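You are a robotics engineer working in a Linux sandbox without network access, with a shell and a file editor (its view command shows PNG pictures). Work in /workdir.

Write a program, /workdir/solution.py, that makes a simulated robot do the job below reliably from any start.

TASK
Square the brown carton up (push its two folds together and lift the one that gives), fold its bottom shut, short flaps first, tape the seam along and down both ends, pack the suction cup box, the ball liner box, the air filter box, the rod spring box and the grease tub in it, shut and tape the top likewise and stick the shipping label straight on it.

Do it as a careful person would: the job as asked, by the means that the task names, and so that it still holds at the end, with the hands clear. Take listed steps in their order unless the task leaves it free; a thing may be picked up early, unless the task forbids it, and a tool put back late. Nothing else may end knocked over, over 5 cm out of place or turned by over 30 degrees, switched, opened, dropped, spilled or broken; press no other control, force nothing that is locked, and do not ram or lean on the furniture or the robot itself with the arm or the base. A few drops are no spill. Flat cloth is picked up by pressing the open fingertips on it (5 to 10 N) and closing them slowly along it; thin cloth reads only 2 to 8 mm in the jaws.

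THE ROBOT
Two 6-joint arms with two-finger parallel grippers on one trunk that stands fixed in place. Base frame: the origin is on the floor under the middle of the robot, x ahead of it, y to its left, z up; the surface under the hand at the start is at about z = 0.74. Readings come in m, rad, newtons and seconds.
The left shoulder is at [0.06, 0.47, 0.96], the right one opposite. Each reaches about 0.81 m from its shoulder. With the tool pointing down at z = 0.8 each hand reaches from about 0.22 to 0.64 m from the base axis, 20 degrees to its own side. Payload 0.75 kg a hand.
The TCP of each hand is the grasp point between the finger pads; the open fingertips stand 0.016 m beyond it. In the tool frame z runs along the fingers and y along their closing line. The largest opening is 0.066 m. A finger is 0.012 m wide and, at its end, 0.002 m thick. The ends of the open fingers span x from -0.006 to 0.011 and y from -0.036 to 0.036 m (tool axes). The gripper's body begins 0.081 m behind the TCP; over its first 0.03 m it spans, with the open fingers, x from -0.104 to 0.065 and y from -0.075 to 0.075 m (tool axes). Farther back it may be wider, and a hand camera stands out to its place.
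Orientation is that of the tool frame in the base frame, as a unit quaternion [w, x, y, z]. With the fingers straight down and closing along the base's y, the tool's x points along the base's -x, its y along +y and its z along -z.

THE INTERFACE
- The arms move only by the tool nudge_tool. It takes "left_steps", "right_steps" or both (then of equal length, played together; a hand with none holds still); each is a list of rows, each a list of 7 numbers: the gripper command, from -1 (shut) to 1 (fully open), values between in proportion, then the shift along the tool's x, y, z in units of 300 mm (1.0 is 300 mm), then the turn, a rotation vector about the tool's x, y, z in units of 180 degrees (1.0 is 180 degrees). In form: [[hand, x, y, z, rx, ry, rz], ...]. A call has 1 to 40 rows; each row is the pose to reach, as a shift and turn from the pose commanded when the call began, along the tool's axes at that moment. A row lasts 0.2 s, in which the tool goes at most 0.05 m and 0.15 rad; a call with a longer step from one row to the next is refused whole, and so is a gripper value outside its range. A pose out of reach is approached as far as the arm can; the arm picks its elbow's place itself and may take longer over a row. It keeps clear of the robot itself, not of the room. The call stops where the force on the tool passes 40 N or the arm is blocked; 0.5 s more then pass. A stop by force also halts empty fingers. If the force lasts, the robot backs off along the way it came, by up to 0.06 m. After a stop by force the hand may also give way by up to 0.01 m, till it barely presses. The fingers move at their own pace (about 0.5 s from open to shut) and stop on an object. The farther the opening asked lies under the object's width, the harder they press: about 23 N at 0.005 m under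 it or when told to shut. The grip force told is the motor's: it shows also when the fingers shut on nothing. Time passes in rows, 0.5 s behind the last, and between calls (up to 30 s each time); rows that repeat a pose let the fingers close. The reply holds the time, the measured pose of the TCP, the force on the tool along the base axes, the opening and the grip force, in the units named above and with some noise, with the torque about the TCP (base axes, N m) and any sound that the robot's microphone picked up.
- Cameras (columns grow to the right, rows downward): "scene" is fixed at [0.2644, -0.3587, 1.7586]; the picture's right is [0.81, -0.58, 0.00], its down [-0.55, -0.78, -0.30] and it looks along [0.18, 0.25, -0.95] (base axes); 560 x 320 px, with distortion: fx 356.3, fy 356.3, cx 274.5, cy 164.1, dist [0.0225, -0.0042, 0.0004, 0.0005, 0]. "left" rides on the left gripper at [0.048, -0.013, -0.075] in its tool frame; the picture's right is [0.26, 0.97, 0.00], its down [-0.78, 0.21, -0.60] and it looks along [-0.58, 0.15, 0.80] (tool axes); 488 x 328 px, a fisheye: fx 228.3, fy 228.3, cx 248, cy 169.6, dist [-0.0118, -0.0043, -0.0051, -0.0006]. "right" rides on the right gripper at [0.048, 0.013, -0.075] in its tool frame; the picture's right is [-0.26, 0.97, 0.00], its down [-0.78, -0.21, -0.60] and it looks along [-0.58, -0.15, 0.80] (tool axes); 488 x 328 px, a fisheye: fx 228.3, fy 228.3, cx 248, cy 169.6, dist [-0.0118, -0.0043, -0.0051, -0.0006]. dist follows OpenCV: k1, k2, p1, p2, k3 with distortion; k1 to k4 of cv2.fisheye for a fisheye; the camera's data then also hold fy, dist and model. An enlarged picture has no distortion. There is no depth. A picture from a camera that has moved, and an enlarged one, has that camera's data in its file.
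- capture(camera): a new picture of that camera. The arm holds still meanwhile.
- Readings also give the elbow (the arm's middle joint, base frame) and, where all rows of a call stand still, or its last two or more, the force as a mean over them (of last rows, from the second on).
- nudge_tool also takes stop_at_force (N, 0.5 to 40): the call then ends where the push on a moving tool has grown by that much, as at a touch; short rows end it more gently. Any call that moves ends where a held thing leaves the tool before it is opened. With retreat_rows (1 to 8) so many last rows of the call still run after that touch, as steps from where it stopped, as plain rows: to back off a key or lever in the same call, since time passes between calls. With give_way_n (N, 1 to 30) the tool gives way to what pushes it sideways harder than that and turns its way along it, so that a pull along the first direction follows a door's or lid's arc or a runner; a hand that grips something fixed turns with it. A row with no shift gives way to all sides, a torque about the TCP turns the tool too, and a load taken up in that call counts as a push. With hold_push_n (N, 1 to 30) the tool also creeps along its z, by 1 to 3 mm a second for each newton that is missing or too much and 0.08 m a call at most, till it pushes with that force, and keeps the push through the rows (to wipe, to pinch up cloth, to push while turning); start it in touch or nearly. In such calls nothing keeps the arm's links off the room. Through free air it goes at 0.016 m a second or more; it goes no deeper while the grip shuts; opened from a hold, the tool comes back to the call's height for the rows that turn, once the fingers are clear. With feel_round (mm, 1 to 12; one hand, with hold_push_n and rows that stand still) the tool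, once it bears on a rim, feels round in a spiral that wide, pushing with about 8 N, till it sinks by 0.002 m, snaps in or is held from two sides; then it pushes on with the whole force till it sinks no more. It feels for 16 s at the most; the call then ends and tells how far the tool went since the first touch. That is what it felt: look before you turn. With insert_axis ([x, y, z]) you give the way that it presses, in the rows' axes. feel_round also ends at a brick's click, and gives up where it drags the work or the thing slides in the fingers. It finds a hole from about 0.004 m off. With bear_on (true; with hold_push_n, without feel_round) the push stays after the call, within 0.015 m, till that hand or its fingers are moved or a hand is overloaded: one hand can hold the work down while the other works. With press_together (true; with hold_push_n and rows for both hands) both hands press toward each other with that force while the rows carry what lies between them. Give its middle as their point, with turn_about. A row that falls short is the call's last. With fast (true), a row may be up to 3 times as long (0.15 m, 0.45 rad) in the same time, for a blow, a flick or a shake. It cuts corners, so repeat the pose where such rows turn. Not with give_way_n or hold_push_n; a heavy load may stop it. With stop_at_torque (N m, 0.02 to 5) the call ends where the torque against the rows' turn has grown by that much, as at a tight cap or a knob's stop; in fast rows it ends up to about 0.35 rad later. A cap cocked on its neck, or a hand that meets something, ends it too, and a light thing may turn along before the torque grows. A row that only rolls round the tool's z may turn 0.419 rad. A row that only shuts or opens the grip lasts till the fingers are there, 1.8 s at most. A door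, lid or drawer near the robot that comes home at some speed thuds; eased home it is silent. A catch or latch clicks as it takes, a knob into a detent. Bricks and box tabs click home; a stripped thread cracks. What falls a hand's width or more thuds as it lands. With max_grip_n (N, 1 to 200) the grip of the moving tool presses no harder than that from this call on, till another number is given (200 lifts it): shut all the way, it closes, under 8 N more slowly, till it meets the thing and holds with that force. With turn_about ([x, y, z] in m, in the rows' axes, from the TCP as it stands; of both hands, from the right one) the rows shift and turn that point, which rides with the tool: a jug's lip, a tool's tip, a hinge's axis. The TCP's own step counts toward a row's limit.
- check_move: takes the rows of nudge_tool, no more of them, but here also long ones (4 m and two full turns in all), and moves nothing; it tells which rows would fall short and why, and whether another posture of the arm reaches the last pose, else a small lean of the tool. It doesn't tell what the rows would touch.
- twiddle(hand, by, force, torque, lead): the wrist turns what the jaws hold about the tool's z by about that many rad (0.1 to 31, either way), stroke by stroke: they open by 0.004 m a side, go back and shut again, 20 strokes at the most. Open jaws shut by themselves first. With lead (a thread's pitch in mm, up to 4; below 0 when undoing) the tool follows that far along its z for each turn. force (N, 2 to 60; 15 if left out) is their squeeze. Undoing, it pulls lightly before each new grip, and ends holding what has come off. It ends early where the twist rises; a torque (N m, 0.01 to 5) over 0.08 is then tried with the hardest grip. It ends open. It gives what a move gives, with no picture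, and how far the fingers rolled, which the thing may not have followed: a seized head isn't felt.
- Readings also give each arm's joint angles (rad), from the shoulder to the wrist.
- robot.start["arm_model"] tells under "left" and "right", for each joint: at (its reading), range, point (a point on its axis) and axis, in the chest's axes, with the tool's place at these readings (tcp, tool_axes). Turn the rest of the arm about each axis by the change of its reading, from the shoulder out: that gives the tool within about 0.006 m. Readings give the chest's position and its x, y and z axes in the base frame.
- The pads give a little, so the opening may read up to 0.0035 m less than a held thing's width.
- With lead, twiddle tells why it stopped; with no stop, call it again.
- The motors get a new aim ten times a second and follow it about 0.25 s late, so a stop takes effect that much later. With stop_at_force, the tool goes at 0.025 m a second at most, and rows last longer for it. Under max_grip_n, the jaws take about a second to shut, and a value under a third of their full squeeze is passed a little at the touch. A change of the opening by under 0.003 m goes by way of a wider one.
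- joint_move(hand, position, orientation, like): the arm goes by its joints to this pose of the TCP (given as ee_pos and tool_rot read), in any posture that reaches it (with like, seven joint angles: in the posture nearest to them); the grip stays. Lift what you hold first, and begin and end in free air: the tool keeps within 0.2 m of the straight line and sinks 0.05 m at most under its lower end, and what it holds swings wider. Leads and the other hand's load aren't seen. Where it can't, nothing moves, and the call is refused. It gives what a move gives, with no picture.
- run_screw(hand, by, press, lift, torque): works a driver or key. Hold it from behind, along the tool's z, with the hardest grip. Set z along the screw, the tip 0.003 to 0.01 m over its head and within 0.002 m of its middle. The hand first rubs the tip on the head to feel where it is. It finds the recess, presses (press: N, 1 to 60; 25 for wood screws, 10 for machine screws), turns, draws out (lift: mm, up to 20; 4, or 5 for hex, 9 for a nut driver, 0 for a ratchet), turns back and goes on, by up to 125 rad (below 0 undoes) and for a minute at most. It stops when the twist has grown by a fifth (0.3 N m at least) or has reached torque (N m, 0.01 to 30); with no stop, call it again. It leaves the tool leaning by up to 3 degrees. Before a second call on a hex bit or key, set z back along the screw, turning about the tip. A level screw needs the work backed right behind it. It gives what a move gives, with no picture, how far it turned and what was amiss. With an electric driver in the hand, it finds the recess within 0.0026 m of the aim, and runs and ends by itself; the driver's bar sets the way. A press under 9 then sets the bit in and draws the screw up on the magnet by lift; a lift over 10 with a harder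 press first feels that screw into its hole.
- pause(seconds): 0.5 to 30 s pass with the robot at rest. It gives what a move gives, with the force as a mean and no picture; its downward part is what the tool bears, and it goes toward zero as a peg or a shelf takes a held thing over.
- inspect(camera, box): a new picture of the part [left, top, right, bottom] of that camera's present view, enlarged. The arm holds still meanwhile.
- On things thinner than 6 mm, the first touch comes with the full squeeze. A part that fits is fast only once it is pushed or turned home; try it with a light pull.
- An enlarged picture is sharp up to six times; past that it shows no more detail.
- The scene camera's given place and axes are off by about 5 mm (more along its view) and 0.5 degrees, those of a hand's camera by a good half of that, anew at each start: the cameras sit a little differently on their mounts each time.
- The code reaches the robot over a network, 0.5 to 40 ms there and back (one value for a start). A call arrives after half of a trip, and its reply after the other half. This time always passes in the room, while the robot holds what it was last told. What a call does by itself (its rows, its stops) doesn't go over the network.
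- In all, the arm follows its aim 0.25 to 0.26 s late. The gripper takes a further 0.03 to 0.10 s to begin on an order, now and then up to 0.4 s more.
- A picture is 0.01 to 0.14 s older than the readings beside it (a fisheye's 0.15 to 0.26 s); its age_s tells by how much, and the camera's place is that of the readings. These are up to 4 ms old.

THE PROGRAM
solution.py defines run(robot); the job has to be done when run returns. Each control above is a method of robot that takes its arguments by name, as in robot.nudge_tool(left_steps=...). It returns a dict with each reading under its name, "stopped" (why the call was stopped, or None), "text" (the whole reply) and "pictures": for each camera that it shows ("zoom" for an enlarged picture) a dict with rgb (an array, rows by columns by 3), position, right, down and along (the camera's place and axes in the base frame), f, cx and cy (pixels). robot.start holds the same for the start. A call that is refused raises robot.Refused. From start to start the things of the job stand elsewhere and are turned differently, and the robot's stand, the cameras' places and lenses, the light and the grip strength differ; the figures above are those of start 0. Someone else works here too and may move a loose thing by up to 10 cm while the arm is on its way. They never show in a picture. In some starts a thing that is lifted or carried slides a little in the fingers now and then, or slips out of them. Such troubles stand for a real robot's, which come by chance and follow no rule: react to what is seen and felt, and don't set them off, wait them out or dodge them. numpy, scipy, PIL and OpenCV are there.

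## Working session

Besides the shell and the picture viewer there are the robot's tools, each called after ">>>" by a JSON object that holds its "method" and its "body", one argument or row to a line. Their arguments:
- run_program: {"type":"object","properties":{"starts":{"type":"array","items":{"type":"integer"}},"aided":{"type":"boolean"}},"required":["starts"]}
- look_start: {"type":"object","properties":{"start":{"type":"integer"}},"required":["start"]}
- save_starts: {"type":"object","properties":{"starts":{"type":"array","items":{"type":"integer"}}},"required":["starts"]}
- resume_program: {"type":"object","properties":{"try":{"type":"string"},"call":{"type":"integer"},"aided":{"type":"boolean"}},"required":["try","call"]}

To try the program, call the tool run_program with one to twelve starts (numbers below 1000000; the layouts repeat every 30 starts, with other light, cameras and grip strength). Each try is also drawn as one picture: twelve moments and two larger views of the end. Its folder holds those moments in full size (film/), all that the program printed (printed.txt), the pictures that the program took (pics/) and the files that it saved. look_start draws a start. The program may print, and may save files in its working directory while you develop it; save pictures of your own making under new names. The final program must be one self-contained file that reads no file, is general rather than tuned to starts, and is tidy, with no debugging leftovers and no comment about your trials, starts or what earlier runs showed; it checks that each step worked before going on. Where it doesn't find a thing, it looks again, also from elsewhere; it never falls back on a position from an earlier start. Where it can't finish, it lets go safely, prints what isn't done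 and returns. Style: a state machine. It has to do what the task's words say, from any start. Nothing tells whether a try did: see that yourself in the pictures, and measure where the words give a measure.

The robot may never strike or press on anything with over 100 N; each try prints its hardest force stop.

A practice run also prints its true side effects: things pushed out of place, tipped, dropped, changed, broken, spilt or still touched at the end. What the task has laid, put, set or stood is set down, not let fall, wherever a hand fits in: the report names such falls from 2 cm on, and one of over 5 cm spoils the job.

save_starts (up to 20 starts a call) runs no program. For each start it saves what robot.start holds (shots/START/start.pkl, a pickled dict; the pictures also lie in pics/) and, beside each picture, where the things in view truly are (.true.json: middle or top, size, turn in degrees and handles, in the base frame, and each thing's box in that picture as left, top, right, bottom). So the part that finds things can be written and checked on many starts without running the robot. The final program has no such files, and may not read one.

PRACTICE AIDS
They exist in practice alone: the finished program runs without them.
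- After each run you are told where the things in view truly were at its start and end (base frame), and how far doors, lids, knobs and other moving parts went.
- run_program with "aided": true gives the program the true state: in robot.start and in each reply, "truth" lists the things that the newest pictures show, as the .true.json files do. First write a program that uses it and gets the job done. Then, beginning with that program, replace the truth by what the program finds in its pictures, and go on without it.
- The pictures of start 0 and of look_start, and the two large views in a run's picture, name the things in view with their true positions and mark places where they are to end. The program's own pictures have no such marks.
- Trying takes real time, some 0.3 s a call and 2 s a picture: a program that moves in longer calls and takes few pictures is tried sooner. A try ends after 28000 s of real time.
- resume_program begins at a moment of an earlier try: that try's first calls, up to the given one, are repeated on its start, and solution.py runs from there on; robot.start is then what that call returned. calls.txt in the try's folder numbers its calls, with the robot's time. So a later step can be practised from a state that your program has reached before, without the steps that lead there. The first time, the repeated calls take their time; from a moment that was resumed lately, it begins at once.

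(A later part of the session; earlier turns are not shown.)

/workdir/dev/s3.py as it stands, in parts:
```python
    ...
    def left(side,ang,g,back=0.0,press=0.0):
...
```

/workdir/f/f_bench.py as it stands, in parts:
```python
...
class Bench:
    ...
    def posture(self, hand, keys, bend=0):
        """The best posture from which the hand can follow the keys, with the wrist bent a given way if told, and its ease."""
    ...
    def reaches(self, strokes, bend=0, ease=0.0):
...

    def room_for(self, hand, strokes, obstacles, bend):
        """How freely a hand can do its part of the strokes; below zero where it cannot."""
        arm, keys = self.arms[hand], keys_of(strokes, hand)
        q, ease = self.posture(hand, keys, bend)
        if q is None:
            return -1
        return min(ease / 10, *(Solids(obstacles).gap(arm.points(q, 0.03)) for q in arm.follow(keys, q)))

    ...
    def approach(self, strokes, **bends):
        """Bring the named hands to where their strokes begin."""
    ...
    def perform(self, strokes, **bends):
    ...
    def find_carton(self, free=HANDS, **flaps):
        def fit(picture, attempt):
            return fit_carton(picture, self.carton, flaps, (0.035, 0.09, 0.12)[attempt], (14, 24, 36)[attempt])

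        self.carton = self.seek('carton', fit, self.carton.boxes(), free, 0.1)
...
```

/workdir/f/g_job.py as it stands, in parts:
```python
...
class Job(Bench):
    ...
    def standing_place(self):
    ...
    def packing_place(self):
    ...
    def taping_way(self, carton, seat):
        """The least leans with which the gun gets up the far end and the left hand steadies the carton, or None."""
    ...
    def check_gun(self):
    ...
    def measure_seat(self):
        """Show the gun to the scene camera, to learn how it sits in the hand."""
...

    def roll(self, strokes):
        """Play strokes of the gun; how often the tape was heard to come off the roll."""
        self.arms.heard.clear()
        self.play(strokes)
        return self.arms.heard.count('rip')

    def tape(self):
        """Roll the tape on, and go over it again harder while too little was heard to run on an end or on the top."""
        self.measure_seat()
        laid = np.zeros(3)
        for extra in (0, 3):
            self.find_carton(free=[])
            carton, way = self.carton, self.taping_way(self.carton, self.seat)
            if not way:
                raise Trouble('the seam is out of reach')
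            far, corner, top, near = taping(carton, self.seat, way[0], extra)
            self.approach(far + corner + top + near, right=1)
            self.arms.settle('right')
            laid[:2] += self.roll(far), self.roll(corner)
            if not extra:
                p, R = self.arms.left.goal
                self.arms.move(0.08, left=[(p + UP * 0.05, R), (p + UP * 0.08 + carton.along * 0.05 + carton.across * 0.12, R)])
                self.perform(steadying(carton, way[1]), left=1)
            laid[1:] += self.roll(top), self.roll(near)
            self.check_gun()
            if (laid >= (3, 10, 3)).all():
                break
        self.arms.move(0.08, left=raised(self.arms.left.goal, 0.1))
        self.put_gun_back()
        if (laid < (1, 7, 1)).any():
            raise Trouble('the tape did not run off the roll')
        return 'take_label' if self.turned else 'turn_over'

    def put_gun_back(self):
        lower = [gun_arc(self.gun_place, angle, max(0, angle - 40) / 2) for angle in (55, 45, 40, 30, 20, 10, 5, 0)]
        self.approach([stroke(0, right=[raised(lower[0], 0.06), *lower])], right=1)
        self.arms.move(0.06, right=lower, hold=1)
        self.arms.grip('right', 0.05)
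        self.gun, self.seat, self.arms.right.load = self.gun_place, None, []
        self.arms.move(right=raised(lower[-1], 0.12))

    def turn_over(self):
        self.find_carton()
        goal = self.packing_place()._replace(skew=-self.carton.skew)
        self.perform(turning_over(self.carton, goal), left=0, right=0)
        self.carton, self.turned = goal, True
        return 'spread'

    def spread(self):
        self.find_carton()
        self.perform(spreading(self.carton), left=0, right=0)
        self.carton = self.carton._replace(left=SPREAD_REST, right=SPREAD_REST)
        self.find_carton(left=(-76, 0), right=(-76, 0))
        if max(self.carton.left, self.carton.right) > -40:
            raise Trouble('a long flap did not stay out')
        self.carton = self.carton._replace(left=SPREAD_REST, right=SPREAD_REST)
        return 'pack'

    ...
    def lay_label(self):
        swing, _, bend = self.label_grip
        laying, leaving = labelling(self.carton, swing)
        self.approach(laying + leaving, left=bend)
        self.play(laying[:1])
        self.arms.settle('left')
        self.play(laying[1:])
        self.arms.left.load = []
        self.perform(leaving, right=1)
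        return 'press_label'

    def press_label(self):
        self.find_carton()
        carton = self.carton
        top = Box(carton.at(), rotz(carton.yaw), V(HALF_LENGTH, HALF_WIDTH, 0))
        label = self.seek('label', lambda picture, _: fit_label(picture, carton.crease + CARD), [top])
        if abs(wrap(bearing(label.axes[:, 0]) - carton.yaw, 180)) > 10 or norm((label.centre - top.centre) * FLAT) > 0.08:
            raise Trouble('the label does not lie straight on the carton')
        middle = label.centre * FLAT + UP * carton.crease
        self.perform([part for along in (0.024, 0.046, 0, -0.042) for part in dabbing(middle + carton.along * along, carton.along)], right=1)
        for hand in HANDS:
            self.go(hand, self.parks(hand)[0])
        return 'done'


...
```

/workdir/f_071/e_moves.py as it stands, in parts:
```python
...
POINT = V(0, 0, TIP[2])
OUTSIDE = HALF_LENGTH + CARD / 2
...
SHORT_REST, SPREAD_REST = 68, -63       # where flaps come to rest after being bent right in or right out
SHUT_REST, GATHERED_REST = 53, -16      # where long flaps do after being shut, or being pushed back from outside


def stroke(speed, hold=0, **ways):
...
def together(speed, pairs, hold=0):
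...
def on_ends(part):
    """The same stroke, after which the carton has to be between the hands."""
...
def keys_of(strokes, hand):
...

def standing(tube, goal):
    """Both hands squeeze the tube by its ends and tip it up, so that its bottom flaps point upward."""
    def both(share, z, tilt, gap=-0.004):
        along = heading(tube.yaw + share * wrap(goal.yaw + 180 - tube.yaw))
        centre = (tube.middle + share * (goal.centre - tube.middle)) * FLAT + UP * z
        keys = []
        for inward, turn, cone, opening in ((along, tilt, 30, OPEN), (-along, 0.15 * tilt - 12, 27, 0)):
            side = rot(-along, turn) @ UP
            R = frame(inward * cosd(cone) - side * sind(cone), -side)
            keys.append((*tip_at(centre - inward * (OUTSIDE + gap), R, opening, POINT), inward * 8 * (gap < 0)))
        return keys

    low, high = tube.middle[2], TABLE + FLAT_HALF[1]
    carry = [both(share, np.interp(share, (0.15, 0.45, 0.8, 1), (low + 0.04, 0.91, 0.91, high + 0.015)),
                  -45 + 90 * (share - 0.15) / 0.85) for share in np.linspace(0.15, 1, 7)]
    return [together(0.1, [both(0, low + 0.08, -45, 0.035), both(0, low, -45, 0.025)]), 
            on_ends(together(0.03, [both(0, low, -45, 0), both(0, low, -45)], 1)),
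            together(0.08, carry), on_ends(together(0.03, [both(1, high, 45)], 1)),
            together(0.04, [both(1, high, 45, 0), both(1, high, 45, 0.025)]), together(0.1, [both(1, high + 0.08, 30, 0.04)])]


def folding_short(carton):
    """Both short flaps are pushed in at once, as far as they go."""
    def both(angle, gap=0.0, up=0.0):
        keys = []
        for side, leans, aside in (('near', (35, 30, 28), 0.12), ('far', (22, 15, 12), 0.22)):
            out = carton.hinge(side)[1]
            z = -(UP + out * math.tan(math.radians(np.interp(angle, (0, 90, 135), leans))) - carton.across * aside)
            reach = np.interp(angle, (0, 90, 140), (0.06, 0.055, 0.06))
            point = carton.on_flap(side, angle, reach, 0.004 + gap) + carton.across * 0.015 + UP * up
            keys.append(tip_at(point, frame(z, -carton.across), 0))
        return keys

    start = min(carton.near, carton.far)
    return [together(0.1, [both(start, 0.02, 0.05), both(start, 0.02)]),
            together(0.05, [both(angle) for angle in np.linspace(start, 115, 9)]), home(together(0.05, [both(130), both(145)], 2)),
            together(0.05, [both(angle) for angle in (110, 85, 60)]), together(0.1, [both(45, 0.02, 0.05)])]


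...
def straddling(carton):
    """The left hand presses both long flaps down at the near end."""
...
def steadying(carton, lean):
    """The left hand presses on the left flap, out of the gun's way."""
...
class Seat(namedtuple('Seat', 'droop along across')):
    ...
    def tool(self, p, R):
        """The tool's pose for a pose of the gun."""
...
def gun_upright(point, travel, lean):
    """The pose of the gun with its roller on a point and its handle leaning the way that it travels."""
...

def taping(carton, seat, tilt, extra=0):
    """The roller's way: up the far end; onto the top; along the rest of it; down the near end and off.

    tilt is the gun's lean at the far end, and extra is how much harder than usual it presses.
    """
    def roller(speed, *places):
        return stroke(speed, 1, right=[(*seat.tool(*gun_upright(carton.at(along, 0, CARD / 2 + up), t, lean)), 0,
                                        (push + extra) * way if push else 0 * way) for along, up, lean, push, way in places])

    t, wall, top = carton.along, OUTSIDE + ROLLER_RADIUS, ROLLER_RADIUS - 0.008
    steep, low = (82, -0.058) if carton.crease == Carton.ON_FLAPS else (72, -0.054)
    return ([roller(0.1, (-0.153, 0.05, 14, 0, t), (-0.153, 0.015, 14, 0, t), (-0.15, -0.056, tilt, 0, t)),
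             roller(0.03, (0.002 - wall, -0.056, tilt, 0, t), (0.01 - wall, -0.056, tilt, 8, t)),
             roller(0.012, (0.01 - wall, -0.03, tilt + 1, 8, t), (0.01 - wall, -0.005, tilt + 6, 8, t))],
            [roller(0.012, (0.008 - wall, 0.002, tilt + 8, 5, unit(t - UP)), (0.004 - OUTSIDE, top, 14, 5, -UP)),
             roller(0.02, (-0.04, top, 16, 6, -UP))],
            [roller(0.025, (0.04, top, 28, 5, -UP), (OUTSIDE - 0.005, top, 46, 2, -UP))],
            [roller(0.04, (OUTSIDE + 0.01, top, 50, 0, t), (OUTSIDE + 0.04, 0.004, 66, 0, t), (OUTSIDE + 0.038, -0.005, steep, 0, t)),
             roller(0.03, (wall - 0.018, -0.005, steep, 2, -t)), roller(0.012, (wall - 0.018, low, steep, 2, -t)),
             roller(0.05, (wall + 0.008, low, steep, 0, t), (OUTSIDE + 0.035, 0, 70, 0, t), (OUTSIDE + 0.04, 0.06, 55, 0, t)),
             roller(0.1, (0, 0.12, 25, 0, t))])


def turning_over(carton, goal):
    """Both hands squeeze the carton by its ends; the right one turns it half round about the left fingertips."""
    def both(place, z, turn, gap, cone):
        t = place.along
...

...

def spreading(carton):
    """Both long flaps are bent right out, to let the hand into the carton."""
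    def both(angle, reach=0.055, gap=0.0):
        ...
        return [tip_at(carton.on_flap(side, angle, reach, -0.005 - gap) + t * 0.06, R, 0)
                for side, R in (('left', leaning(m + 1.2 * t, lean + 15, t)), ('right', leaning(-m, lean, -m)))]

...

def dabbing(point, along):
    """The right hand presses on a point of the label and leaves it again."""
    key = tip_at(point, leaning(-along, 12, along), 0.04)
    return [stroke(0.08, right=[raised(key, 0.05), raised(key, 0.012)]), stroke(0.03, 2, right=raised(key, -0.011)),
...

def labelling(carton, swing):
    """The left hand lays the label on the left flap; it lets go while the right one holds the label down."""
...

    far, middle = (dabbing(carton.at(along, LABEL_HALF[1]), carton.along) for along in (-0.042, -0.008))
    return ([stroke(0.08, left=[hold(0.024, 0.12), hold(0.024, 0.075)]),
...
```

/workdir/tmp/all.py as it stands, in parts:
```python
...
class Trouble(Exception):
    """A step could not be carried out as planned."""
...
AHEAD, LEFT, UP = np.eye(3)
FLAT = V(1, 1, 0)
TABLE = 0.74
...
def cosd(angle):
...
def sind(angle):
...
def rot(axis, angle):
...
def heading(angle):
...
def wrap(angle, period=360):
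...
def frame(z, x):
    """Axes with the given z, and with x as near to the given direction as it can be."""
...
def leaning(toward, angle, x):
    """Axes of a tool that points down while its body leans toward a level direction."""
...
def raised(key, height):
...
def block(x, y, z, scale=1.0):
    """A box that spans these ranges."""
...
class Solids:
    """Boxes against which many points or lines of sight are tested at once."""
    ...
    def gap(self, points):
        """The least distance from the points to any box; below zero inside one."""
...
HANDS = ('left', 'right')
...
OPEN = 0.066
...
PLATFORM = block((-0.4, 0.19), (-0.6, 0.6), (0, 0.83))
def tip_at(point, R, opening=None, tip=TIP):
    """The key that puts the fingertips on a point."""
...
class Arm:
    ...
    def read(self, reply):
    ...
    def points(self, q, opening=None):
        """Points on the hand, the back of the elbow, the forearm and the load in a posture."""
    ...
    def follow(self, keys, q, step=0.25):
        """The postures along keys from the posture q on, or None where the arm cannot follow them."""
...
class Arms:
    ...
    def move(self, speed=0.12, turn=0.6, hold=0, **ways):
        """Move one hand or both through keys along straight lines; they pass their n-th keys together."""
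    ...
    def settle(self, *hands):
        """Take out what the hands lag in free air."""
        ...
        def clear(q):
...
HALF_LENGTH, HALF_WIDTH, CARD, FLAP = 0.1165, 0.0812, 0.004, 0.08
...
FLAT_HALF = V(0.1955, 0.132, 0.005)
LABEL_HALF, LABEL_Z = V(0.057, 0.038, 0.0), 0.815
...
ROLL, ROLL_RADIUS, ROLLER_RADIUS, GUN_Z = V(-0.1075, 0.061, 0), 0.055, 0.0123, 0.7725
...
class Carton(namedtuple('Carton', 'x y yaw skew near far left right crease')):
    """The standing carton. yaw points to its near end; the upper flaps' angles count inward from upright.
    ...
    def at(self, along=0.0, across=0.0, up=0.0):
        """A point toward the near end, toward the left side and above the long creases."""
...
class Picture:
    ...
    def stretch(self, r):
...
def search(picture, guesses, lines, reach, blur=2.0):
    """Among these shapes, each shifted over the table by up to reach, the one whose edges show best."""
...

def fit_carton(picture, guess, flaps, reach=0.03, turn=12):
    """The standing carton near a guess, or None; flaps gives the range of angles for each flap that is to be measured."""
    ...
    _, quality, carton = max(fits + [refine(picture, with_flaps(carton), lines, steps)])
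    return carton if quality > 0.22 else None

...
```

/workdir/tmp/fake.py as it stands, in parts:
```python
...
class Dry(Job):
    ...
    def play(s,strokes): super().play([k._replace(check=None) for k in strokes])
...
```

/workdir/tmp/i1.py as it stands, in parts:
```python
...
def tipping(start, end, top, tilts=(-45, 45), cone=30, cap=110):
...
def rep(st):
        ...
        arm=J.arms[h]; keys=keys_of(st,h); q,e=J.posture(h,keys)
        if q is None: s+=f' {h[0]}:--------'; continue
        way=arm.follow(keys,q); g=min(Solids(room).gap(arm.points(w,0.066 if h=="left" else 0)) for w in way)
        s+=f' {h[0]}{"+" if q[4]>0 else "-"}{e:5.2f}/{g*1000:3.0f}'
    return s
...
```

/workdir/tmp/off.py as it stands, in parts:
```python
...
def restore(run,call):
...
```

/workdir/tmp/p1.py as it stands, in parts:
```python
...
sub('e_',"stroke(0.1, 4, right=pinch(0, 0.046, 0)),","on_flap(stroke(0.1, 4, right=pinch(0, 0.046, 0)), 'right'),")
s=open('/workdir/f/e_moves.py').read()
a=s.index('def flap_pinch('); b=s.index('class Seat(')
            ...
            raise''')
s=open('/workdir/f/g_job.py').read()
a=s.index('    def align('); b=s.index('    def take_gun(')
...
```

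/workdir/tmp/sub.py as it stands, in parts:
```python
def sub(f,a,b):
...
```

```bash
cd /workdir; python3 - <<'EOF'
import re,glob,math
rows=[]
for f in sorted(glob.glob('runs/07[01]_start*/out.txt')):
    st=''
    for l in open(f):
        if l.startswith('== '): st=l.split()[2]
        m=re.search(r'(\d+) SEE carton .*skew (-?\d+).*ERR \((-?\d+) (-?\d+)\) (-?[\d.]+).* q ([\d.]+)',l)
        if m: rows.append((float(m[6]),math.hypot(int(m[3]),int(m[4])),float(m[5]),int(m[2]),f.split('/')[1],m[1],st))
print(len(rows))
for r in sorted(rows):
    if r[0]<0.37 or r[1]>8 or abs(r[2])>3: print(r[0],round(r[1]),*r[2:])
EOF
sed -n 1,161p f/z_dev.py
```

```text
396
0.22 48 89.3 3 071_start11 336 fold_left
0.23 11 -3.8 -4 071_start8 257 fold_left
0.23 48 88.6 1 071_start11 328 fold_left
0.23 86 0.1 -6 071_start19 267 turn_over
0.23 128 85.7 -2 071_start5 260 fold_left
0.23 131 83.0 0 071_start5 274 fold_left
0.24 47 88.9 1 071_start11 319 fold_left
0.24 130 84.8 -1 071_start5 288 fold_left
0.25 4 -4.1 -3 071_start8 167 fold_right
0.25 38 -0.8 -7 071_start19 281 turn_over
0.26 28 84.9 2 071_start11 340 hold_flaps
0.26 28 85.7 1 071_start11 332 hold_flaps
0.26 29 87.1 1 071_start11 323 hold_flaps
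0.26 49 0.1 5 071_start6 279 turn_over
0.26 51 0.2 8 071_start4 644 fold_left
0.26 105 47.0 -3 070_start10 745 tape
0.26 132 74.2 0 071_start11 290 tape
0.26 141 71.2 -1 071_start5 247 tape
0.26 151 -10.0 -5 070_start13 180 fold_short
0.26 169 -1.3 -2 070_start13 190 fold_short
0.28 131 82.9 0 071_start5 264 hold_flaps
0.29 1 -0.6 4 071_start12 547 tape
0.29 1 1.4 2 071_start14 704 tape
0.29 11 -0.1 -6 071_start23 282 turn_over
0.29 80 -2.5 4 071_start23 296 spread
0.29 135 82.4 -1 071_start5 278 hold_flaps
0.31 12 -0.7 -5 071_start8 335 fold_left
0.31 73 -1.9 2 071_start23 311 spread
0.31 130 84.5 0 071_start5 292 hold_flaps
0.31 194 10.5 -1 070_start13 201 fold_short
0.31 198 12.5 -3 070_start13 191 fold_short
0.33 16 8.1 0 070_start10 720 fold_long
0.33 75 0.8 -3 071_start6 316 spread
0.33 75 0.9 -3 071_start6 315 spread
0.34 17 -0.1 -4 071_start8 339 hold_flaps
0.34 29 -16.4 -3 071_start8 262 hold_flaps
0.34 74 1.0 1 071_start19 306 spread
0.35 66 -8.3 8 071_start4 615 tape
0.36 5 -0.2 1 070_start0 239 tape
0.36 13 -6.9 8 071_start4 648 hold_flaps
0.37 3 5.2 -6 071_start8 180 hold_flaps
0.37 43 -1.3 7 071_start4 594 tape
0.37 76 1.2 -3 071_start6 310 spread
0.37 92 0.0 -1 071_start23 323 spread
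0.38 9 4.1 0 071_start11 259 fold_left
0.39 14 -5.5 1 071_start6 255 tape
0.39 44 -1.4 -4 071_start8 304 tape
0.4 8 0.3 -1 071_start2 261 turn_over
0.4 17 9.6 -5 070_start10 642 tape
0.42 9 -0.4 -4 071_start8 226 tape
0.43 8 -0.1 -5 071_start8 205 tape
0.43 9 7.6 -7 070_start10 550 fold_long
0.44 22 1.7 3 071_start3 615 tape
0.44 78 -0.8 6 071_start19 334 spread
0.44 79 -0.7 5 071_start19 331 spread
0.44 92 -0.3 -1 071_start23 320 spread
0.45 8 -0.5 4 071_start5 142 fold_short
0.45 77 -0.4 6 071_start19 322 spread
0.45 78 0.1 5 071_start19 343 spread
0.46 9 7.0 -7 070_start10 559 fold_long
0.46 9 7.8 -7 070_start10 568 fold_long
0.46 78 -0.4 6 071_start19 319 spread
0.48 11 4.3 -5 070_start10 595 fold_long
0.48 17 -0.3 2 070_start17 591 tape
0.5 9 -0.9 0 070_start0 268 fold_long
0.51 9 0.2 2 070_start9 469 gather
0.56 14 -0.6 8 070_start5 144 fold_short
0.59 8 0.2 -3 071_start23 208 hold_flaps
0.62 9 0.4 -3 070_start10 175 fold_long
0.64 9 -0.2 -1 070_start8 134 fold_long
0.64 9 -0.4 -1 070_start8 133 fold_short
0.65 9 -0.4 0 071_start8 132 fold_left
0.65 9 -0.3 -1 071_start8 131 fold_short


# ---------------------------------------------------------------- development only
import pickle, os, sys, glob, builtins, time, base64, zlib, traceback
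np.set_printoptions(precision=3, suppress=True, linewidth=200)
CK = None
STOP = None
LIMIT = 2400
class Rec:
    def __init__(s, robot):
        s._r = robot; s.start = robot.start; s.Refused = robot.Refused; s.n = 0; s.last = robot.start; s.truth = {}; s.now = {}; s.said = {}
        s.f = open('log.pkl', 'wb'); pickle.dump(('start', {}, robot.start), s.f); s.f.flush()
    def changes(s):
        out = []
        c, yaw, _ = true_carton(s.now); w = s.now.get('brown carton'); items = {}
        if c is not None: items['C'] = (V(*c, yaw), V(.002, .002, .003, 1.5))
        elif w: items['W'] = (V(*w['centre'], w['yaw'], w['tilt']), V(.002, .002, .003, 1.5, 3))
        for n, t in s.now.items():
            if n.startswith('brown carton ') and 'now' in t:
                k = n.split()[2][0] + n.split()[3][0]
                if k not in ('rw', 'bw'): items[k] = (V(t['now']), 2)
            elif not n.startswith('brown') and 'centre' in t and 'tilt' in t:
                items[n.split()[-2 if 'gun' not in n else -1][:4].upper()] = (V(*t['centre'], t['yaw'] * ('tub' not in n), t['tilt']), V(.004, .004, .004, 5, 5))
        for k, (v, tol) in items.items():
            if k not in s.said or len(s.said[k]) != len(v) or (np.abs(v - s.said[k]) > tol).any():
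                s.said[k] = v; out.append(k + (f'{v[0]:.0f}' if len(v) == 1 else mm(v[:3]) + '/'.join(f'{a:.0f}' for a in v[3:])))
        return '>> ' + ' '.join(sorted(out)) if out else ''
    def __getattr__(s, name):
        def call(**k):
            r = getattr(s._r, name)(**k)
            s.n += 1
            if 'clock' in r: s.last = r
            if name in ('inspect', 'capture'): s.truth = {t['name']: t for t in r.get('truth') or []}
            s.now = {t['name']: t for t in r.get('truth') or []}
            keep = dict(r)
            if name not in ('inspect', 'capture'): keep.pop('pictures', None)
            pickle.dump((name, k, keep), s.f); s.f.flush()
            return r
        return call
def quiet(limit=2100):
    import threading
    sys.stdout = open('out.txt', 'w', buffering=1)
    def bark(): print('WATCHDOG'); os._exit(1)
    t = threading.Timer(limit, bark); t.daemon = True; t.start()
def enc(x):
    if isinstance(x, tuple) and hasattr(x, '_fields'): return ('@', type(x).__name__, [enc(v) for v in x])
    if isinstance(x, dict): return ('@', 'dict', [(enc(k), enc(v)) for k, v in x.items()])
    if isinstance(x, (list, tuple)): return type(x)(enc(v) for v in x)
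    return x
def dec(x):
    if isinstance(x, tuple) and len(x) == 3 and isinstance(x[0], str) and x[0] == '@':
        if x[1] == 'dict': return {dec(k): dec(v) for k, v in x[2]}
        if x[1] == 'Good': return [g for g in GOODS if g.name == x[2][0]][0]
        return globals()[x[1]](*[dec(v) for v in x[2]])
    if isinstance(x, (list, tuple)): return type(x)(dec(v) for v in x)
    return x
def mm(v): return '(' + ' '.join(f'{1000 * a:.0f}' for a in v) + ')'
def true_carton(T):
    th = {n[13:]: t for n, t in T.items() if n.startswith('brown carton ')}
    flaps = ' '.join(f"{n.split()[0][0]}{n.split()[1][0]}{t['now']:.0f}" for n, t in th.items() if 'now' in t)
    c = yaw = None
    if 'inside' in th: c, yaw = V(*th['inside']['top']), th['inside']['yaw'] % 180
    for end in ('top', 'bottom'):
        for a, b, d in (('front', 'back', 90), ('left', 'right', 0)):
            if c is None and f'{a} {end} flap' in th and f'{b} {end} flap' in th:
                p, q = V(*th[f'{a} {end} flap']['pivot']), V(*th[f'{b} {end} flap']['pivot'])
                c, yaw = (p + q) / 2, (bearing(th[f'{a} {end} flap']['axis']) + 90 - d) % 180
    return c, yaw, flaps
class DevArms(Arms):
    def note(s, what, hands, n):
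        print(f'  {s.robot.n} {what}', ' | '.join(f'{h[0].upper()} {mm(s[h].tip)} lag{mm(s[h].lag)} F{mm(s[h].force / 1000)} w{s[h].width * 1000:.0f}' for h in hands), *s.heard[n:], s.robot.changes())
    def move(s, speed=0.12, turn=0.6, hold=0, **ways):
        n = len(s.heard)
        try: super().move(speed, turn, hold, **ways)
        finally: s.note('m', ways, n)
    def call(s, hands, control, **k):
        try: super().call(hands, control, **k)
        except Trouble as t: print('  STOP', str(t)[:110]); raise
    def swing(s, hand, posture, step=1.5):
        n = len(s.heard)
        if step < 1.5: print('  DECLINED', step, s[hand].aim, posture)
        try: super().swing(hand, posture, step)
        finally: s.note('s', [hand], n)
class Dev(Job):
    def __init__(s, robot, ck):
        if not ck:
            globals()['Arms'], old = DevArms, Arms
            super().__init__(robot); globals()['Arms'] = old
            s.first = {k: robot.start[k] for k in robot.start if k not in ('pictures', 'truth', 'text')}
            s.first['pictures'] = {'scene': dict(robot.start['pictures']['scene'], rgb=robot.start['pictures']['scene']['rgb'] * 0)}
            return
        now, robot.start = robot.start, ck['first']
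        super().__init__.__func__ and None
        s.arms = DevArms(robot); robot.start = now; robot.n = ck['n']
        s.__dict__.update(dec(ck['job'])); s.first = ck['first']
        s.view = Picture(s.first['pictures']['scene'], *s.camera); s.shots = []
        for h in HANDS: s.arms[h].__dict__.update(dec(ck[h]))
        for k, v in getattr(Dev, 'DEFAULTS', {}).items(): s.__dict__.setdefault(k, v)
    def save(s, state):
        ck = dict(first=s.first, n=s.arms.robot.n, state=state, job=enc({k: v for k, v in s.__dict__.items() if k not in ('arms', 'view', 'shots', 'first')}),
                  **{h: enc({k: v for k, v in s.arms[h].__dict__.items() if k != 'kin'}) for h in HANDS})
        open(f'ck_{s.arms.robot.n}.bin', 'wb').write(zlib.compress(pickle.dumps(ck)))
    def seek(s, name, *a, **k):
        t0 = time.process_time(); n0 = s.arms.robot.n
        f = super().seek(name, *a, **k); T = s.arms.robot.truth; say = ''
        if name == 'carton':
            c, yaw, flaps = true_carton(T)
            say = f'{mm(f[:2])} yaw {f.yaw:.0f} skew {f.skew:.0f} flaps {np.round(f[4:8])}' + (f' ERR {mm(f.centre[:2] - c[:2])} {wrap(f.yaw - yaw, 180):.1f}' if c is not None else '') + ' true ' + flaps
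        elif name in ('flat carton', 'opened carton'):
            c, yaw, flaps = true_carton(T); w = T.get('brown carton'); say = f'{mm(f[:2])} yaw {f.yaw:.1f} angle {f.angle:.0f}'
            if w: say += f" ERR {mm((f.fold + f.along * (CARD / 2 + HALF_LENGTH) - w['centre'])[:2])} {wrap(f.yaw - w['yaw'], 180):.1f}"
            elif c is not None: say += f' ERR~ {wrap(f.yaw - yaw, 180):.1f}'
            say += ' true ' + flaps
        elif name == 'tape gun':
            t = T.get('red tape gun'); roll = f[0] + f[1] @ ROLL; say = f'{mm(roll)} yaw {bearing(f[1][:, 0]):.1f}'
            if t: say += f" ERR {mm((roll - t['centre'] - rotz(t['yaw']) @ V(0.0345, 0.0077, 0))[:2])} {wrap(bearing(f[1][:, 0]) - t['yaw'], 180):.1f} tilt {t['tilt']}"
        else:
            t = T.get('shipping label' if name == 'label' else name); say = f'{mm(f.centre)} yaw {bearing(f.axes[:, 0]):.0f}'
            if t: say += f" ERR {mm(f.centre - t['centre'])} {wrap(bearing(f.axes[:, 0]) - t['yaw'], 90):.0f} tilt {t['tilt']}"
        print(f'  {s.arms.robot.n} SEE {name} {say} q {QUAL[-1] if QUAL else 0:.2f} cpu {time.process_time() - t0:.1f}'); QUAL.clear()
        return f
    def find_goods(s):
        super().find_goods(); T = s.arms.robot.truth
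        print(f'  {s.arms.robot.n} SEE goods', ' '.join(f"{g.tint}{mm(b.centre[:2])}" + (f"E{mm((b.centre - T[g.name]['centre'])[:2])}" if g.name in T else '') for g, b in s.goods.items()))
    def learn(s, *a):
        m = super().learn(*a)
        print(f'  LEARN {m * 1000:.2f} cam', np.degrees(rvec(s.camera[0])).round(2), mm(s.camera[1]), *[np.degrees(s.arms[h].offsets).round(1) for h in HANDS]); return m
    def correction(s, name, place, shift):
        print(f'  {s.arms.robot.n} HAND', name, shift is not None and mm(shift[:2])); return super().correction(name, place, shift)
    def roll(s, strokes):
        n = super().roll(strokes); print('  ROLL', ''.join(w[0] for w in s.arms.heard)); return n
    def taping_way(s, *a):
        w = super().taping_way(*a); print('  WAY', w); return w
    def shift(s, good, hand, grasp, goal):
        print('  SHIFT', good.name, hand, grasp, mm(goal.centre)); super().shift(good, hand, grasp, goal)
    def measure_seat(s):
        super().measure_seat(); print('  SEAT', s.seat, s.arms.robot.truth.get('red tape gun'))
QUAL = []
_refine = refine
def refine(*a, **k):
    r = _refine(*a, **k); QUAL.append(float(r[1])); QUAL.sort(); return r
def staged(name, f):
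    def g(s):
        r = s.arms.robot
        print(f'== {r.n} {name} t={r.last.get("clock", 0):.0f} cpu={time.process_time():.0f}'); s.save(name)
        if STOP and STOP(s, name): return 'done'
        return f(s)
    return g
def run(robot):
    cv2.setNumThreads(1); quiet(LIMIT)
    for nm in [n for n, f in vars(Job).items() if n in STATES]: setattr(Dev, nm, staged(nm, getattr(Dev, nm)))
    ck = CK and pickle.loads(zlib.decompress(base64.b64decode(CK)))
    try:
        job = Dev(Rec(robot), ck)
        job.run(*([START or ck['state']] if ck else []))
        print(f'== {job.arms.robot.n} end t={job.arms.robot.last.get("clock", 0):.0f} cpu={time.process_time():.0f}')
        job.arms.robot.inspect(camera='scene', box=[0, 0, *job.view.size.astype(int).tolist()])
        print('TRUE', true_carton(job.arms.robot.truth))
    except Exception: traceback.print_exc(file=sys.stdout)
START = None
STATES = 'survey show_fingers touch_table make_room slide_flat square_up stand_up fold_short fold_left fold_right hold_flaps take_gun tape turn_over spread pack gather take_label lay_label press_label'.split()
```

```bash
cd /workdir/tmp; cp -r ../f ../f_072pre; cat > ed5.py <<'EOF'
from sub import sub
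import re
f='/workdir/f/e_moves.py'; s=open(f).read()
a=s.index('def standing(tube, goal):'); b=s.index('def folding_short(carton):')
s=s[:a]+'''def tipping(start, end, top, tilts):
    """Both hands squeeze the carton by its ends and carry it, by way of a height, while the left one tips it away from the robot.

    start and end each give the middle of the line between the hands and that line's yaw.
    """
    def both(share, z, tilt, gap=-0.004):
        yaw = start[1] + share * wrap(end[1] - start[1])
        t, centre, keys = heading(yaw), (start[0] + share * (end[0] - start[0])) * FLAT + UP * z, []
        for sign, axis, turn, cone, opening in ((-1, t, tilt, 30, OPEN), (1, heading(min(yaw, 110)), 0.15 * tilt - 12, 27, 0)):
            side = rot(axis, turn) @ UP
            R = frame(sign * axis * cosd(cone) - side * sind(cone), -side)
            keys.append((*tip_at(centre - sign * t * (OUTSIDE + gap), R, opening, POINT), sign * t * 8 * (gap < 0)))
        return keys

    low, high, (first, last) = start[0][2], end[0][2], tilts
    carry = [both(share, np.interp(share, (0.15, 0.45, 0.8, 1), (min(top, low + 0.04), top, top, high + 0.015)),
                  np.interp(share, (0.15, 1), tilts)) for share in np.linspace(0.15, 1, 7)]
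    return [together(0.1, [both(0, low + 0.08, first, 0.035), both(0, low, first, 0.025)]),
            on_ends(together(0.03, [both(0, low, first, 0), both(0, low, first)], 1)),
            together(0.08, carry), on_ends(together(0.03, [both(1, high, last)], 1)),
            together(0.04, [both(1, high, last, 0), both(1, high, last, 0.025)]), together(0.1, [both(1, high + 0.08, last * 2 / 3, 0.04)])]


def held_at(carton, height):
    return carton.centre + UP * height, carton.yaw


def standing(tube, goal):
    """The tube is tipped up, so that its bottom flaps point upward."""
    return tipping((tube.middle, tube.yaw + 180), held_at(goal, TABLE + FLAT_HALF[1]), 0.91, (-45, 45))


'''+s[b:]
a=s.index('def turning_over(carton, goal):'); b=s.index('def spreading(carton):')
s=s[:a]+s[b:]
s=s.replace('''SHUT_REST, GATHERED_REST = 53, -16      # where long flaps do after being shut, or being pushed back from outside
''','''SHUT_REST, GATHERED_REST = 53, -16      # where long flaps do after being shut, or being pushed back from outside
BOTTOM_UP, ON_SIDE, UPRIGHT = 0.854, 0.823, 0.81    # how high the carton is held by its ends when it rests in these ways
''')
open(f,'w').write(s)
sub('e_','''def spreading(carton):
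    """Both long flaps are bent right out, to let the hand into the carton."""''','''def spreading(carton, stretch):
    """Both long flaps are bent right out, to let the hand into the carton; the left hand leans more by stretch."""''')
sub('e_','leaning(m + 1.2 * t, lean + 15, t)','leaning(m + 1.2 * t, lean + stretch, t)')
sub('e_','''def dabbing(point, along):
    """The right hand presses on a point of the label and leaves it again."""
    key = tip_at(point, leaning(-along, 12, along), 0.04)''','''def dabbing(point, along, lean):
    """The right hand presses on a point of the label and leaves it again."""
    key = tip_at(point, leaning(-along, lean, along), 0.04)''')
sub('e_','def labelling(carton, swing):','def labelling(carton, swing, lean=12):')
sub('e_','LABEL_HALF[1]), carton.along) for along','LABEL_HALF[1]), carton.along, lean) for along')
# tape
s=open(f).read()
a=s.index('def taping(carton, seat, tilt, extra=0):'); b=s.index('def spreading(carton')
s=s[:a]+'''def taping(carton, seat, tilt):
    """The roller's way: up the far end, with the gun at this tilt, and onto the top; along the rest of it, down the near end and off."""
    def roller(speed, *places):
        return stroke(speed, 1, right=[(*seat.tool(*gun_upright(carton.at(along, 0, CARD / 2 + up), t, lean)), 0, push * way)
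                                       for along, up, lean, push, way in places])

    t, wall, top = carton.along, OUTSIDE + ROLLER_RADIUS, ROLLER_RADIUS - 0.008
    steep, low = (82, -0.054) if carton.crease == Carton.ON_FLAPS else (72, -0.042)
    return ([roller(0.1, (-0.153, 0.05, 14, 0, t), (-0.153, 0.015, 14, 0, t), (-0.15, low, tilt, 0, t)),
             roller(0.03, (0.002 - wall, low, tilt, 0, t), (0.01 - wall, low, tilt, 8, t)),
             roller(0.012, (0.01 - wall, -0.03, tilt + 1, 8, t), (0.01 - wall, -0.002, tilt + 6, 8, t)),
             roller(0.02, (0.006 - wall, 0.012, tilt + 8, 1, t), (0.006 - OUTSIDE, 0.018, 14, 0, t), (0.01 - OUTSIDE, top, 14, 6, -UP)),
             roller(0.02, (-0.04, top, 16, 6, -UP))],
            [roller(0.025, (0.04, top, 28, 6, -UP), (0.095, top, 38, 6, -UP), (OUTSIDE + 0.001, top, 43, 5, -UP)),
             roller(0.04, (OUTSIDE + 0.012, top, 50, 0, t), (OUTSIDE + 0.04, 0.004, 66, 0, t), (OUTSIDE + 0.038, -0.005, steep, 0, t)),
             roller(0.03, (wall - 0.018, -0.005, steep, 2, -t)), roller(0.012, (wall - 0.018, low - 0.002, steep, 2, -t)),
             roller(0.05, (wall + 0.008, low, steep, 0, t), (OUTSIDE + 0.035, 0, 70, 0, t), (OUTSIDE + 0.04, 0.06, 55, 0, t)),
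             roller(0.1, (0, 0.12, 25, 0, t))])


'''+s[b:]
open(f,'w').write(s)
f='/workdir/f/g_job.py'; s=open(f).read()
a=s.index('    def roll(self, strokes):'); b=s.index('    def put_gun_back(self):')
s=s[:a]+'''    def tape(self):
        """Roll the tape on; it is rolled on once more unless it was heard to run all the way without tearing."""
        self.measure_seat()
        best = 0
        for again in (False, True):
            self.find_carton(free=[])
            carton, way = self.carton, self.taping_way(self.carton, self.seat)
            if not way:
                raise Trouble('the seam is out of reach')
            far, near = taping(carton, self.seat, way[0])
            self.approach(far + near, right=1)
            if again:
                self.arms.move(0.08, left=raised(self.arms.left.goal, 0.07))
                self.perform(straddling(carton), left=1)
            self.arms.settle('right')
            self.arms.heard.clear()
            self.play(far)
            p, R = self.arms.left.goal
            self.arms.move(0.08, left=[(p + UP * 0.05, R), (p + UP * 0.08 + carton.along * 0.05 + carton.across * 0.12, R)])
            self.perform(steadying(carton, way[1]), left=1)
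            self.play(near)
            self.check_gun()
            best = max(best, self.longest_run())
            if best >= 13:
                break
        self.arms.move(0.08, left=raised(self.arms.left.goal, 0.1))
        self.put_gun_back()
        if best < 7:
            raise Trouble('the tape did not run off the roll')
        return 'take_label' if self.turned else 'bring_round'

    def longest_run(self):
        """How often the tape was heard to come off the roll without a snap in between."""
        return max(part.count('rip') for part in ' '.join(self.arms.heard).split('snap'))

'''+s[b:]
a=s.index('    def turn_over(self):'); b=s.index('        self.carton = self.carton._replace(left=SPREAD_REST, right=SPREAD_REST)\n        self.find_carton(left=(-76')
s=s[:a]+'''    def bring_round(self):
        """Carry the carton to where the hands can turn it over."""
        self.find_carton()
        goal = self.standing_place()
        self.perform(tipping(held_at(self.carton, BOTTOM_UP + 0.006), held_at(goal, BOTTOM_UP + 0.006), 0.88, (0, 0)), left=-1, right=0)
        self.carton = self.carton._replace(x=goal.x, y=goal.y, yaw=goal.yaw)
        return 'lay_on_side'

    def lay_on_side(self):
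        self.find_carton()
        goal = self.standing_place()
        self.perform(tipping(held_at(self.carton, BOTTOM_UP), held_at(goal, ON_SIDE), 0.9, (-45, 45)), left=0, right=0)
        self.carton = self.carton._replace(x=goal.x - 0.02, y=goal.y, yaw=goal.yaw)
        return 'set_upright'

    def set_upright(self):
        goal = self.packing_place()._replace(skew=-self.carton.skew)
        self.perform(tipping(held_at(self.standing_place(), ON_SIDE), held_at(goal, UPRIGHT), 0.87, (-45, 41)), left=0, right=0)
        self.carton, self.turned = goal, True
        return 'spread'

    def spread(self):
        self.find_carton()
        self.perform(self.first_in_reach(spreading(self.carton, stretch) for stretch in (15, 25, 35)), left=0, right=0)
'''+s[b:]
open(f,'w').write(s)
sub('g_','''        laying, leaving = labelling(self.carton, swing)
''','''        lean = 12 if self.reaches(dabbing(self.carton.at(-0.045, LABEL_HALF[1]), self.carton.along, 12), 1) else 2
        laying, leaving = labelling(self.carton, swing, lean)
''')
sub('g_','''        self.perform([part for along in (0.024, 0.046, 0, -0.042) for part in dabbing(middle + carton.along * along, carton.along)], right=1)
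''','''        points = [middle + carton.along * along for along in (0.024, 0.046, 0, -0.042)]
        self.perform(self.first_in_reach([part for point in points for part in dabbing(point, carton.along, lean)]
                                         for lean in (12, 0, -15)), right=1)
''')
sub('f_','''    def room_for(self''','''    def first_in_reach(self, variants):
        for strokes in variants:
            if self.reaches(strokes):
                break
        return strokes

    def room_for(self''')
sub('f_','''            return fit_carton(picture, self.carton, flaps, (0.035, 0.09, 0.12)[attempt], (14, 24, 36)[attempt])
''','''            return fit_carton(picture, self.carton, flaps, *((0.035, 14, 0.4), (0.09, 24, 0.26), (0.12, 36, 0.24))[attempt])
''')
sub('d_','def fit_carton(picture, guess, flaps, reach=0.03, turn=12):','def fit_carton(picture, guess, flaps, reach, turn, least):')
sub('d_','return carton if quality > 0.22 else None','return carton if quality > least else None')
sub('z_','''    def roll(s, strokes):
        n = super().roll(strokes); print('  ROLL', ''.join(w[0] for w in s.arms.heard)); return n
''','''    def longest_run(s):
        n = super().longest_run(); print('  ROLL', ''.join(w[0] for w in s.arms.heard), n); return n
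''')
sub('z_','tape turn_over spread','tape bring_round lay_on_side set_upright spread')
EOF
python3 ed5.py; cat > i3.py <<'EOF'
from off import *
J,L=restore('071_start3',304)
room=[PLATFORM,block((0.21,1.2),(-1,1),(0,TABLE))]
def rep(st,bl=0):
    s=''
    for h in HANDS:
        arm=J.arms[h]; keys=keys_of(st,h); q,e=J.posture(h,keys,bl if h=='left' else 0)
        if q is None: s+=f' {h[0]}:--------'; continue
        way=arm.follow(keys,q); g=min(Solids(room).gap(arm.points(w,0.066 if h=="left" else 0)) for w in way)
        s+=f' {h[0]}{"+" if q[4]>0 else "-"}{e:5.2f}/{g*1000:3.0f}'
    return s
for near in (0.27,0.33):
  J.near=near; G=J.standing_place(); P=J.packing_place()
  for x,y,yaw in ((0.385,-0.15,145),(0.40,-0.15,150),(0.43,-0.155,146),(0.43,-0.19,155),(0.36,-0.117,139),(0.322,-0.08,134),(0.35,-0.17,152),(0.46,-0.17,150)):
    c=G._replace(x=x,y=y,yaw=yaw); st=tipping(held_at(c, BOTTOM_UP + 0.006), held_at(G, BOTTOM_UP + 0.006), 0.88, (0, 0))
    print('  ',x,y,yaw,rep(st,-1),rep(st,1))
  print('side',rep(tipping(held_at(G, BOTTOM_UP), held_at(G, ON_SIDE), 0.9, (-45, 45))))
  print('up',rep(tipping(held_at(G, ON_SIDE), held_at(P, UPRIGHT), 0.87, (-45, 41))))
  for dx,dy in ((0,0),(0.015,0),(0.03,-0.02)):
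    print([J.reaches(spreading(P._replace(x=P.x+dx,y=P.y+dy,yaw=125),s)) for s in (15,25,35)])
EOF
python3 i3.py; cat fake.py
```

```text
   0.385 -0.15 145  l- 0.14/ 19 r+ 0.36/ 99  l:-------- r+ 0.36/ 99
   0.4 -0.15 150  l- 0.14/ 19 r+ 0.33/ 99  l:-------- r+ 0.33/ 99
   0.43 -0.155 146  l- 0.12/ 27 r+ 0.25/ 99  l:-------- r+ 0.25/ 99
   0.43 -0.19 155  l- 0.11/ 20 r+ 0.22/ 99  l:-------- r+ 0.22/ 99
   0.36 -0.117 139  l- 0.18/ 19 r+ 0.36/ 99  l:-------- r+ 0.36/ 99
   0.322 -0.08 134  l- 0.22/ 19 r+ 0.36/ 99  l:-------- r+ 0.36/ 99
   0.35 -0.17 152  l- 0.15/ 19 r+ 0.36/ 99  l:-------- r+ 0.36/ 99
   0.46 -0.17 150  l- 0.09/ 39 r+ 0.11/ 99  l:-------- r+ 0.11/ 99
side  l- 0.24/ 47 r- 0.43/ 64
up  l- 0.14/ 37 r- 0.23/ 51
[True, True, True]
[False, True, True]
[False, False, True]
   0.385 -0.15 145  l- 0.12/ 19 r+ 0.40/ 99  l:-------- r+ 0.40/ 99
   0.4 -0.15 150  l- 0.12/ 19 r+ 0.33/ 99  l:-------- r+ 0.33/ 99
   0.43 -0.155 146  l- 0.10/ 27 r+ 0.25/ 99  l:-------- r+ 0.25/ 99
   0.43 -0.19 155  l- 0.08/ 20 r+ 0.22/ 99  l:-------- r+ 0.22/ 99
   0.36 -0.117 139  l- 0.16/ 19 r+ 0.43/ 99  l:-------- r+ 0.43/ 99
   0.322 -0.08 134  l- 0.21/ 19 r+ 0.40/ 99  l:-------- r+ 0.40/ 99
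   0.35 -0.17 152  l- 0.14/ 19 r+ 0.43/ 99  l:-------- r+ 0.43/ 99
   0.46 -0.17 150  l- 0.07/ 39 r+ 0.11/ 99  l:-------- r+ 0.11/ 99
side  l- 0.23/ 47 r- 0.40/ 64
up  l- 0.13/ 37 r+ 0.19/ 51
[False, True, True]
[False, True, True]
[False, False, False]
"""kinematic dry run with a perfect robot and perfect eyes: python3 tmp/fake.py START.."""
import sys,os
os.environ['OMP_NUM_THREADS']=os.environ['OPENBLAS_NUM_THREADS']='1'
from lib import *
import traceback
cv2.setNumThreads(1)
LAY=pickle.load(open('/workdir/tmp/LAY.pkl','rb'))
VERB=os.environ.get('V')
class Fake:
    class Refused(Exception): pass
    def __init__(s,n):
        s.start=pickle.load(open(f'/workdir/shots/{n}/start.pkl','rb')); s.r=dict(s.start,stopped=None,text='heard: '+', '.join(['rip']*10)); s.a={h:Arm(h,s.start) for h in HANDS}; s.t=0; s.worst={}
    def set(s,h,p,R,like=None):
        a=s.a[h]; a.told=(p,R); q=a.kin.nearest(p,R,a.angles if like is None else like)
        if q is None: s.note('unreach',h,-0.001); return
        q=q+SAG*a.kin.torques(q,s.job.arms[h].push); a.angles=q; p,R=a.kin.pose(q); p=p.copy(); p[2]+=max(0,0.74-(p+R@TIP)[2])
        s.r=dict(s.r); s.r[h+'_ee_pos']=p.tolist(); s.r[h+'_tool_rot']=np.roll(Rotation.from_matrix(R).as_quat(),1).tolist(); s.r[h+'_joint angles']=np.insert(q,2,0).tolist()
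    def note(s,what,h,g):
        k=(s.job.state+('T' if s.job.turned else ''),what,h[0]); s.worst[k]=min(s.worst.get(k,1),g)
    def watch(s,h):
        J=s.job; arm=J.arms[h]; q=s.a[h].angles; P=arm.points(q,max(arm.opening,0.05) if J.state in("pack","make_room") else None); o=OTHER[h]
        for nm,B in (('room',[b for b in J.room if b is not J.room[1]]),('arm',J.arms[o].boxes(s.a[o].angles)),('goods',list(J.goods.values())),('gun',placed(GUN_BOXES,*J.gun) if J.gun and J.state not in('take_gun','tape') else []),('feeder',placed([FEEDER],*J.label[:2]) if J.label else [])):
            if B and (g:=Solids(B).gap(P))<0.004 and not(nm=='goods' and J.state in('pack','make_room') and g>-0.008): s.note(nm,h,g)
        if arm.load and P[:,2].min()<TABLE+0.002 and J.state=='tape' and arm.goal[0][1]>-0.35: s.note('table',h,P[:,2].min()-TABLE)
        if abs(q[4])<0.12: s.note('singular',h,abs(q[4])/100)
    def joint_move(s,hand,position,orientation,like):
        s.set(hand,np.array(position),Rotation.from_quat(np.roll(orientation,-1)).as_matrix(),np.delete(like,2)); s.t+=2; return s.r
    def nudge_tool(s,**k):
        told={h:s.a[h].told for h in HANDS}; k.pop('max_grip_n',0); n=max(len(v) for v in k.values()); s.t+=0.2*n+0.5
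        for h,rows in k.items():
            d=np.diff(np.vstack([np.zeros(7),rows]),axis=0)
            if np.linalg.norm(d[:,1:4],axis=1).max()*0.3>0.05 or np.linalg.norm(d[:,4:],axis=1).max()*np.pi>0.15: s.note("longrow",h,0); print("LONG",s.job.state,h,len(rows),(np.linalg.norm(d[:,1:4],axis=1)*300).round(),(np.linalg.norm(d[:,4:],axis=1)*np.pi).round(2))
        for i in range(n):
            for h in HANDS:
                if h+'_steps' in k:
                    r=np.array(k[h+'_steps'][i]); p0,R0=told[h]; s.set(h,p0+R0@r[1:4]*0.3,R0@rmat(r[4:]*np.pi)); s.r[h+'_grip_width']=(r[0]+1)/2*OPEN
                    if i%3==2 or i==n-1: s.watch(h)
        return s.r
    def inspect(s,**k): s.t+=0.5; return {'pictures':{'zoom':s.start['pictures']['scene']}}
class Dry(Job):
    TRIES=1
    def shown(s,*a,**k): return s.view
    def seek(s,name,fit,boxes,free=HANDS,allowed=0.03):
        s.look(outline_of(boxes),0.03,free,allowed)
        if name=='flat carton': return s.tube or Tube(*s.L['flat'])
        if name=='opened carton': return s.tube
        if name=='carton': return s.carton
        if name=='tape gun': return s.gun or s.L['gun']
        if name=='label' and s.state=='press_label': return Box(s.carton.at()+s.carton.across*0.03,rotz(s.carton.yaw),LABEL_HALF)
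        if name=='label': x,y,w=s.L['label']; return Box(V(x,y,LABEL_Z),rotz(w),LABEL_HALF)
        g=[g for g in GOODS if g.name==name][0]; return s.goods.get(g) or good_box(g,*s.L['goods'][name])
    def learn(s,*a): return 0
    def view_from(s,h): return None
    def correction(s,*a): return np.zeros(3)
    def play(s,strokes): super().play([k._replace(check=None) for k in strokes])
    def check_held(s,*a): pass
    def check_gun(s): pass
    def let_go(s,hands): pass
    def square_up(s):
        try: return super().square_up()
        except Trouble as e:
            if "give" not in str(e): raise
            s.play(raising_walls(s.tube)); s.tube=opened(s.tube); return "stand_up"
    def shift(s,good,hand,grasp,goal):
        s.log.append(f'{good.tint}:{hand[0]}{grasp.lean}/{grasp.roll}'); super().shift(good,hand,grasp,goal)
    def taping_way(s,*a):
        w=super().taping_way(*a); s.log.append(f'way{w}'); return w
    def lay_label(s):
        s.log.append(f'lab{s.label_grip}'); return super().lay_label()
    def slide_flat(s):
        if s.flat_goal!=s.tube: s.log.append(f'slide{np.round((s.flat_goal.middle-s.tube.middle)[:2]*100).astype(int)}{s.flat_goal.yaw-s.tube.yaw:.0f}')
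        return super().slide_flat()
STATES=['survey','show_fingers','touch_table','make_room','slide_flat','square_up','stand_up','fold_short','fold_left','fold_right','hold_flaps','press_label','take_gun','tape','turn_over','spread','pack','gather','take_label','lay_label']
def timed(name,f):
    def g(s):
        s.state=name; t=time.time()
        try: return f(s)
        finally: s.cpu[name]=s.cpu.get(name,0)+time.time()-t
    return g
for nm in STATES:
    if hasattr(Dry,nm): setattr(Dry,nm,timed(nm,getattr(Dry,nm)))
import lib
lib.fit_good=lambda *a:None
lib.fit_seat=lambda *a:DROOPED
lib.gun_shift=lambda *a:None
lib.fit_label=lambda *a:None
def dry(n,state='survey'):
    L=LAY[n]; room=[Box(*b) for b in (LAY[4] if n in (12,14) else L)['room']]; left={7:0.28}.get(n,L['left'])
    if n==7: room[:4]=[Box(*b) for b in LAY[6]['room'][:4]]
    lib.fit_room=lambda p:(L['near'],left,room)
    F=Fake(n); J=Dry(F); J.L=L; J.log=[]; J.cpu={}; F.job=J; J.state='x'
    print(f'--- {n}',end=' ',flush=True)
    try: J.run(state)
    except Exception: traceback.print_exc()
    print('   t',round(F.t),' '.join(J.log),'| cpu',{k:round(v) for k,v in J.cpu.items() if v>3}, round(sum(J.cpu.values())))
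    if F.worst: print('   ',' '.join(f"{'.'.join(k)}={v*1000:.0f}" for k,v in F.worst.items()),flush=True)
    return J
if __name__=='__main__':
    for n in sys.argv[1:]: dry(int(n))
```

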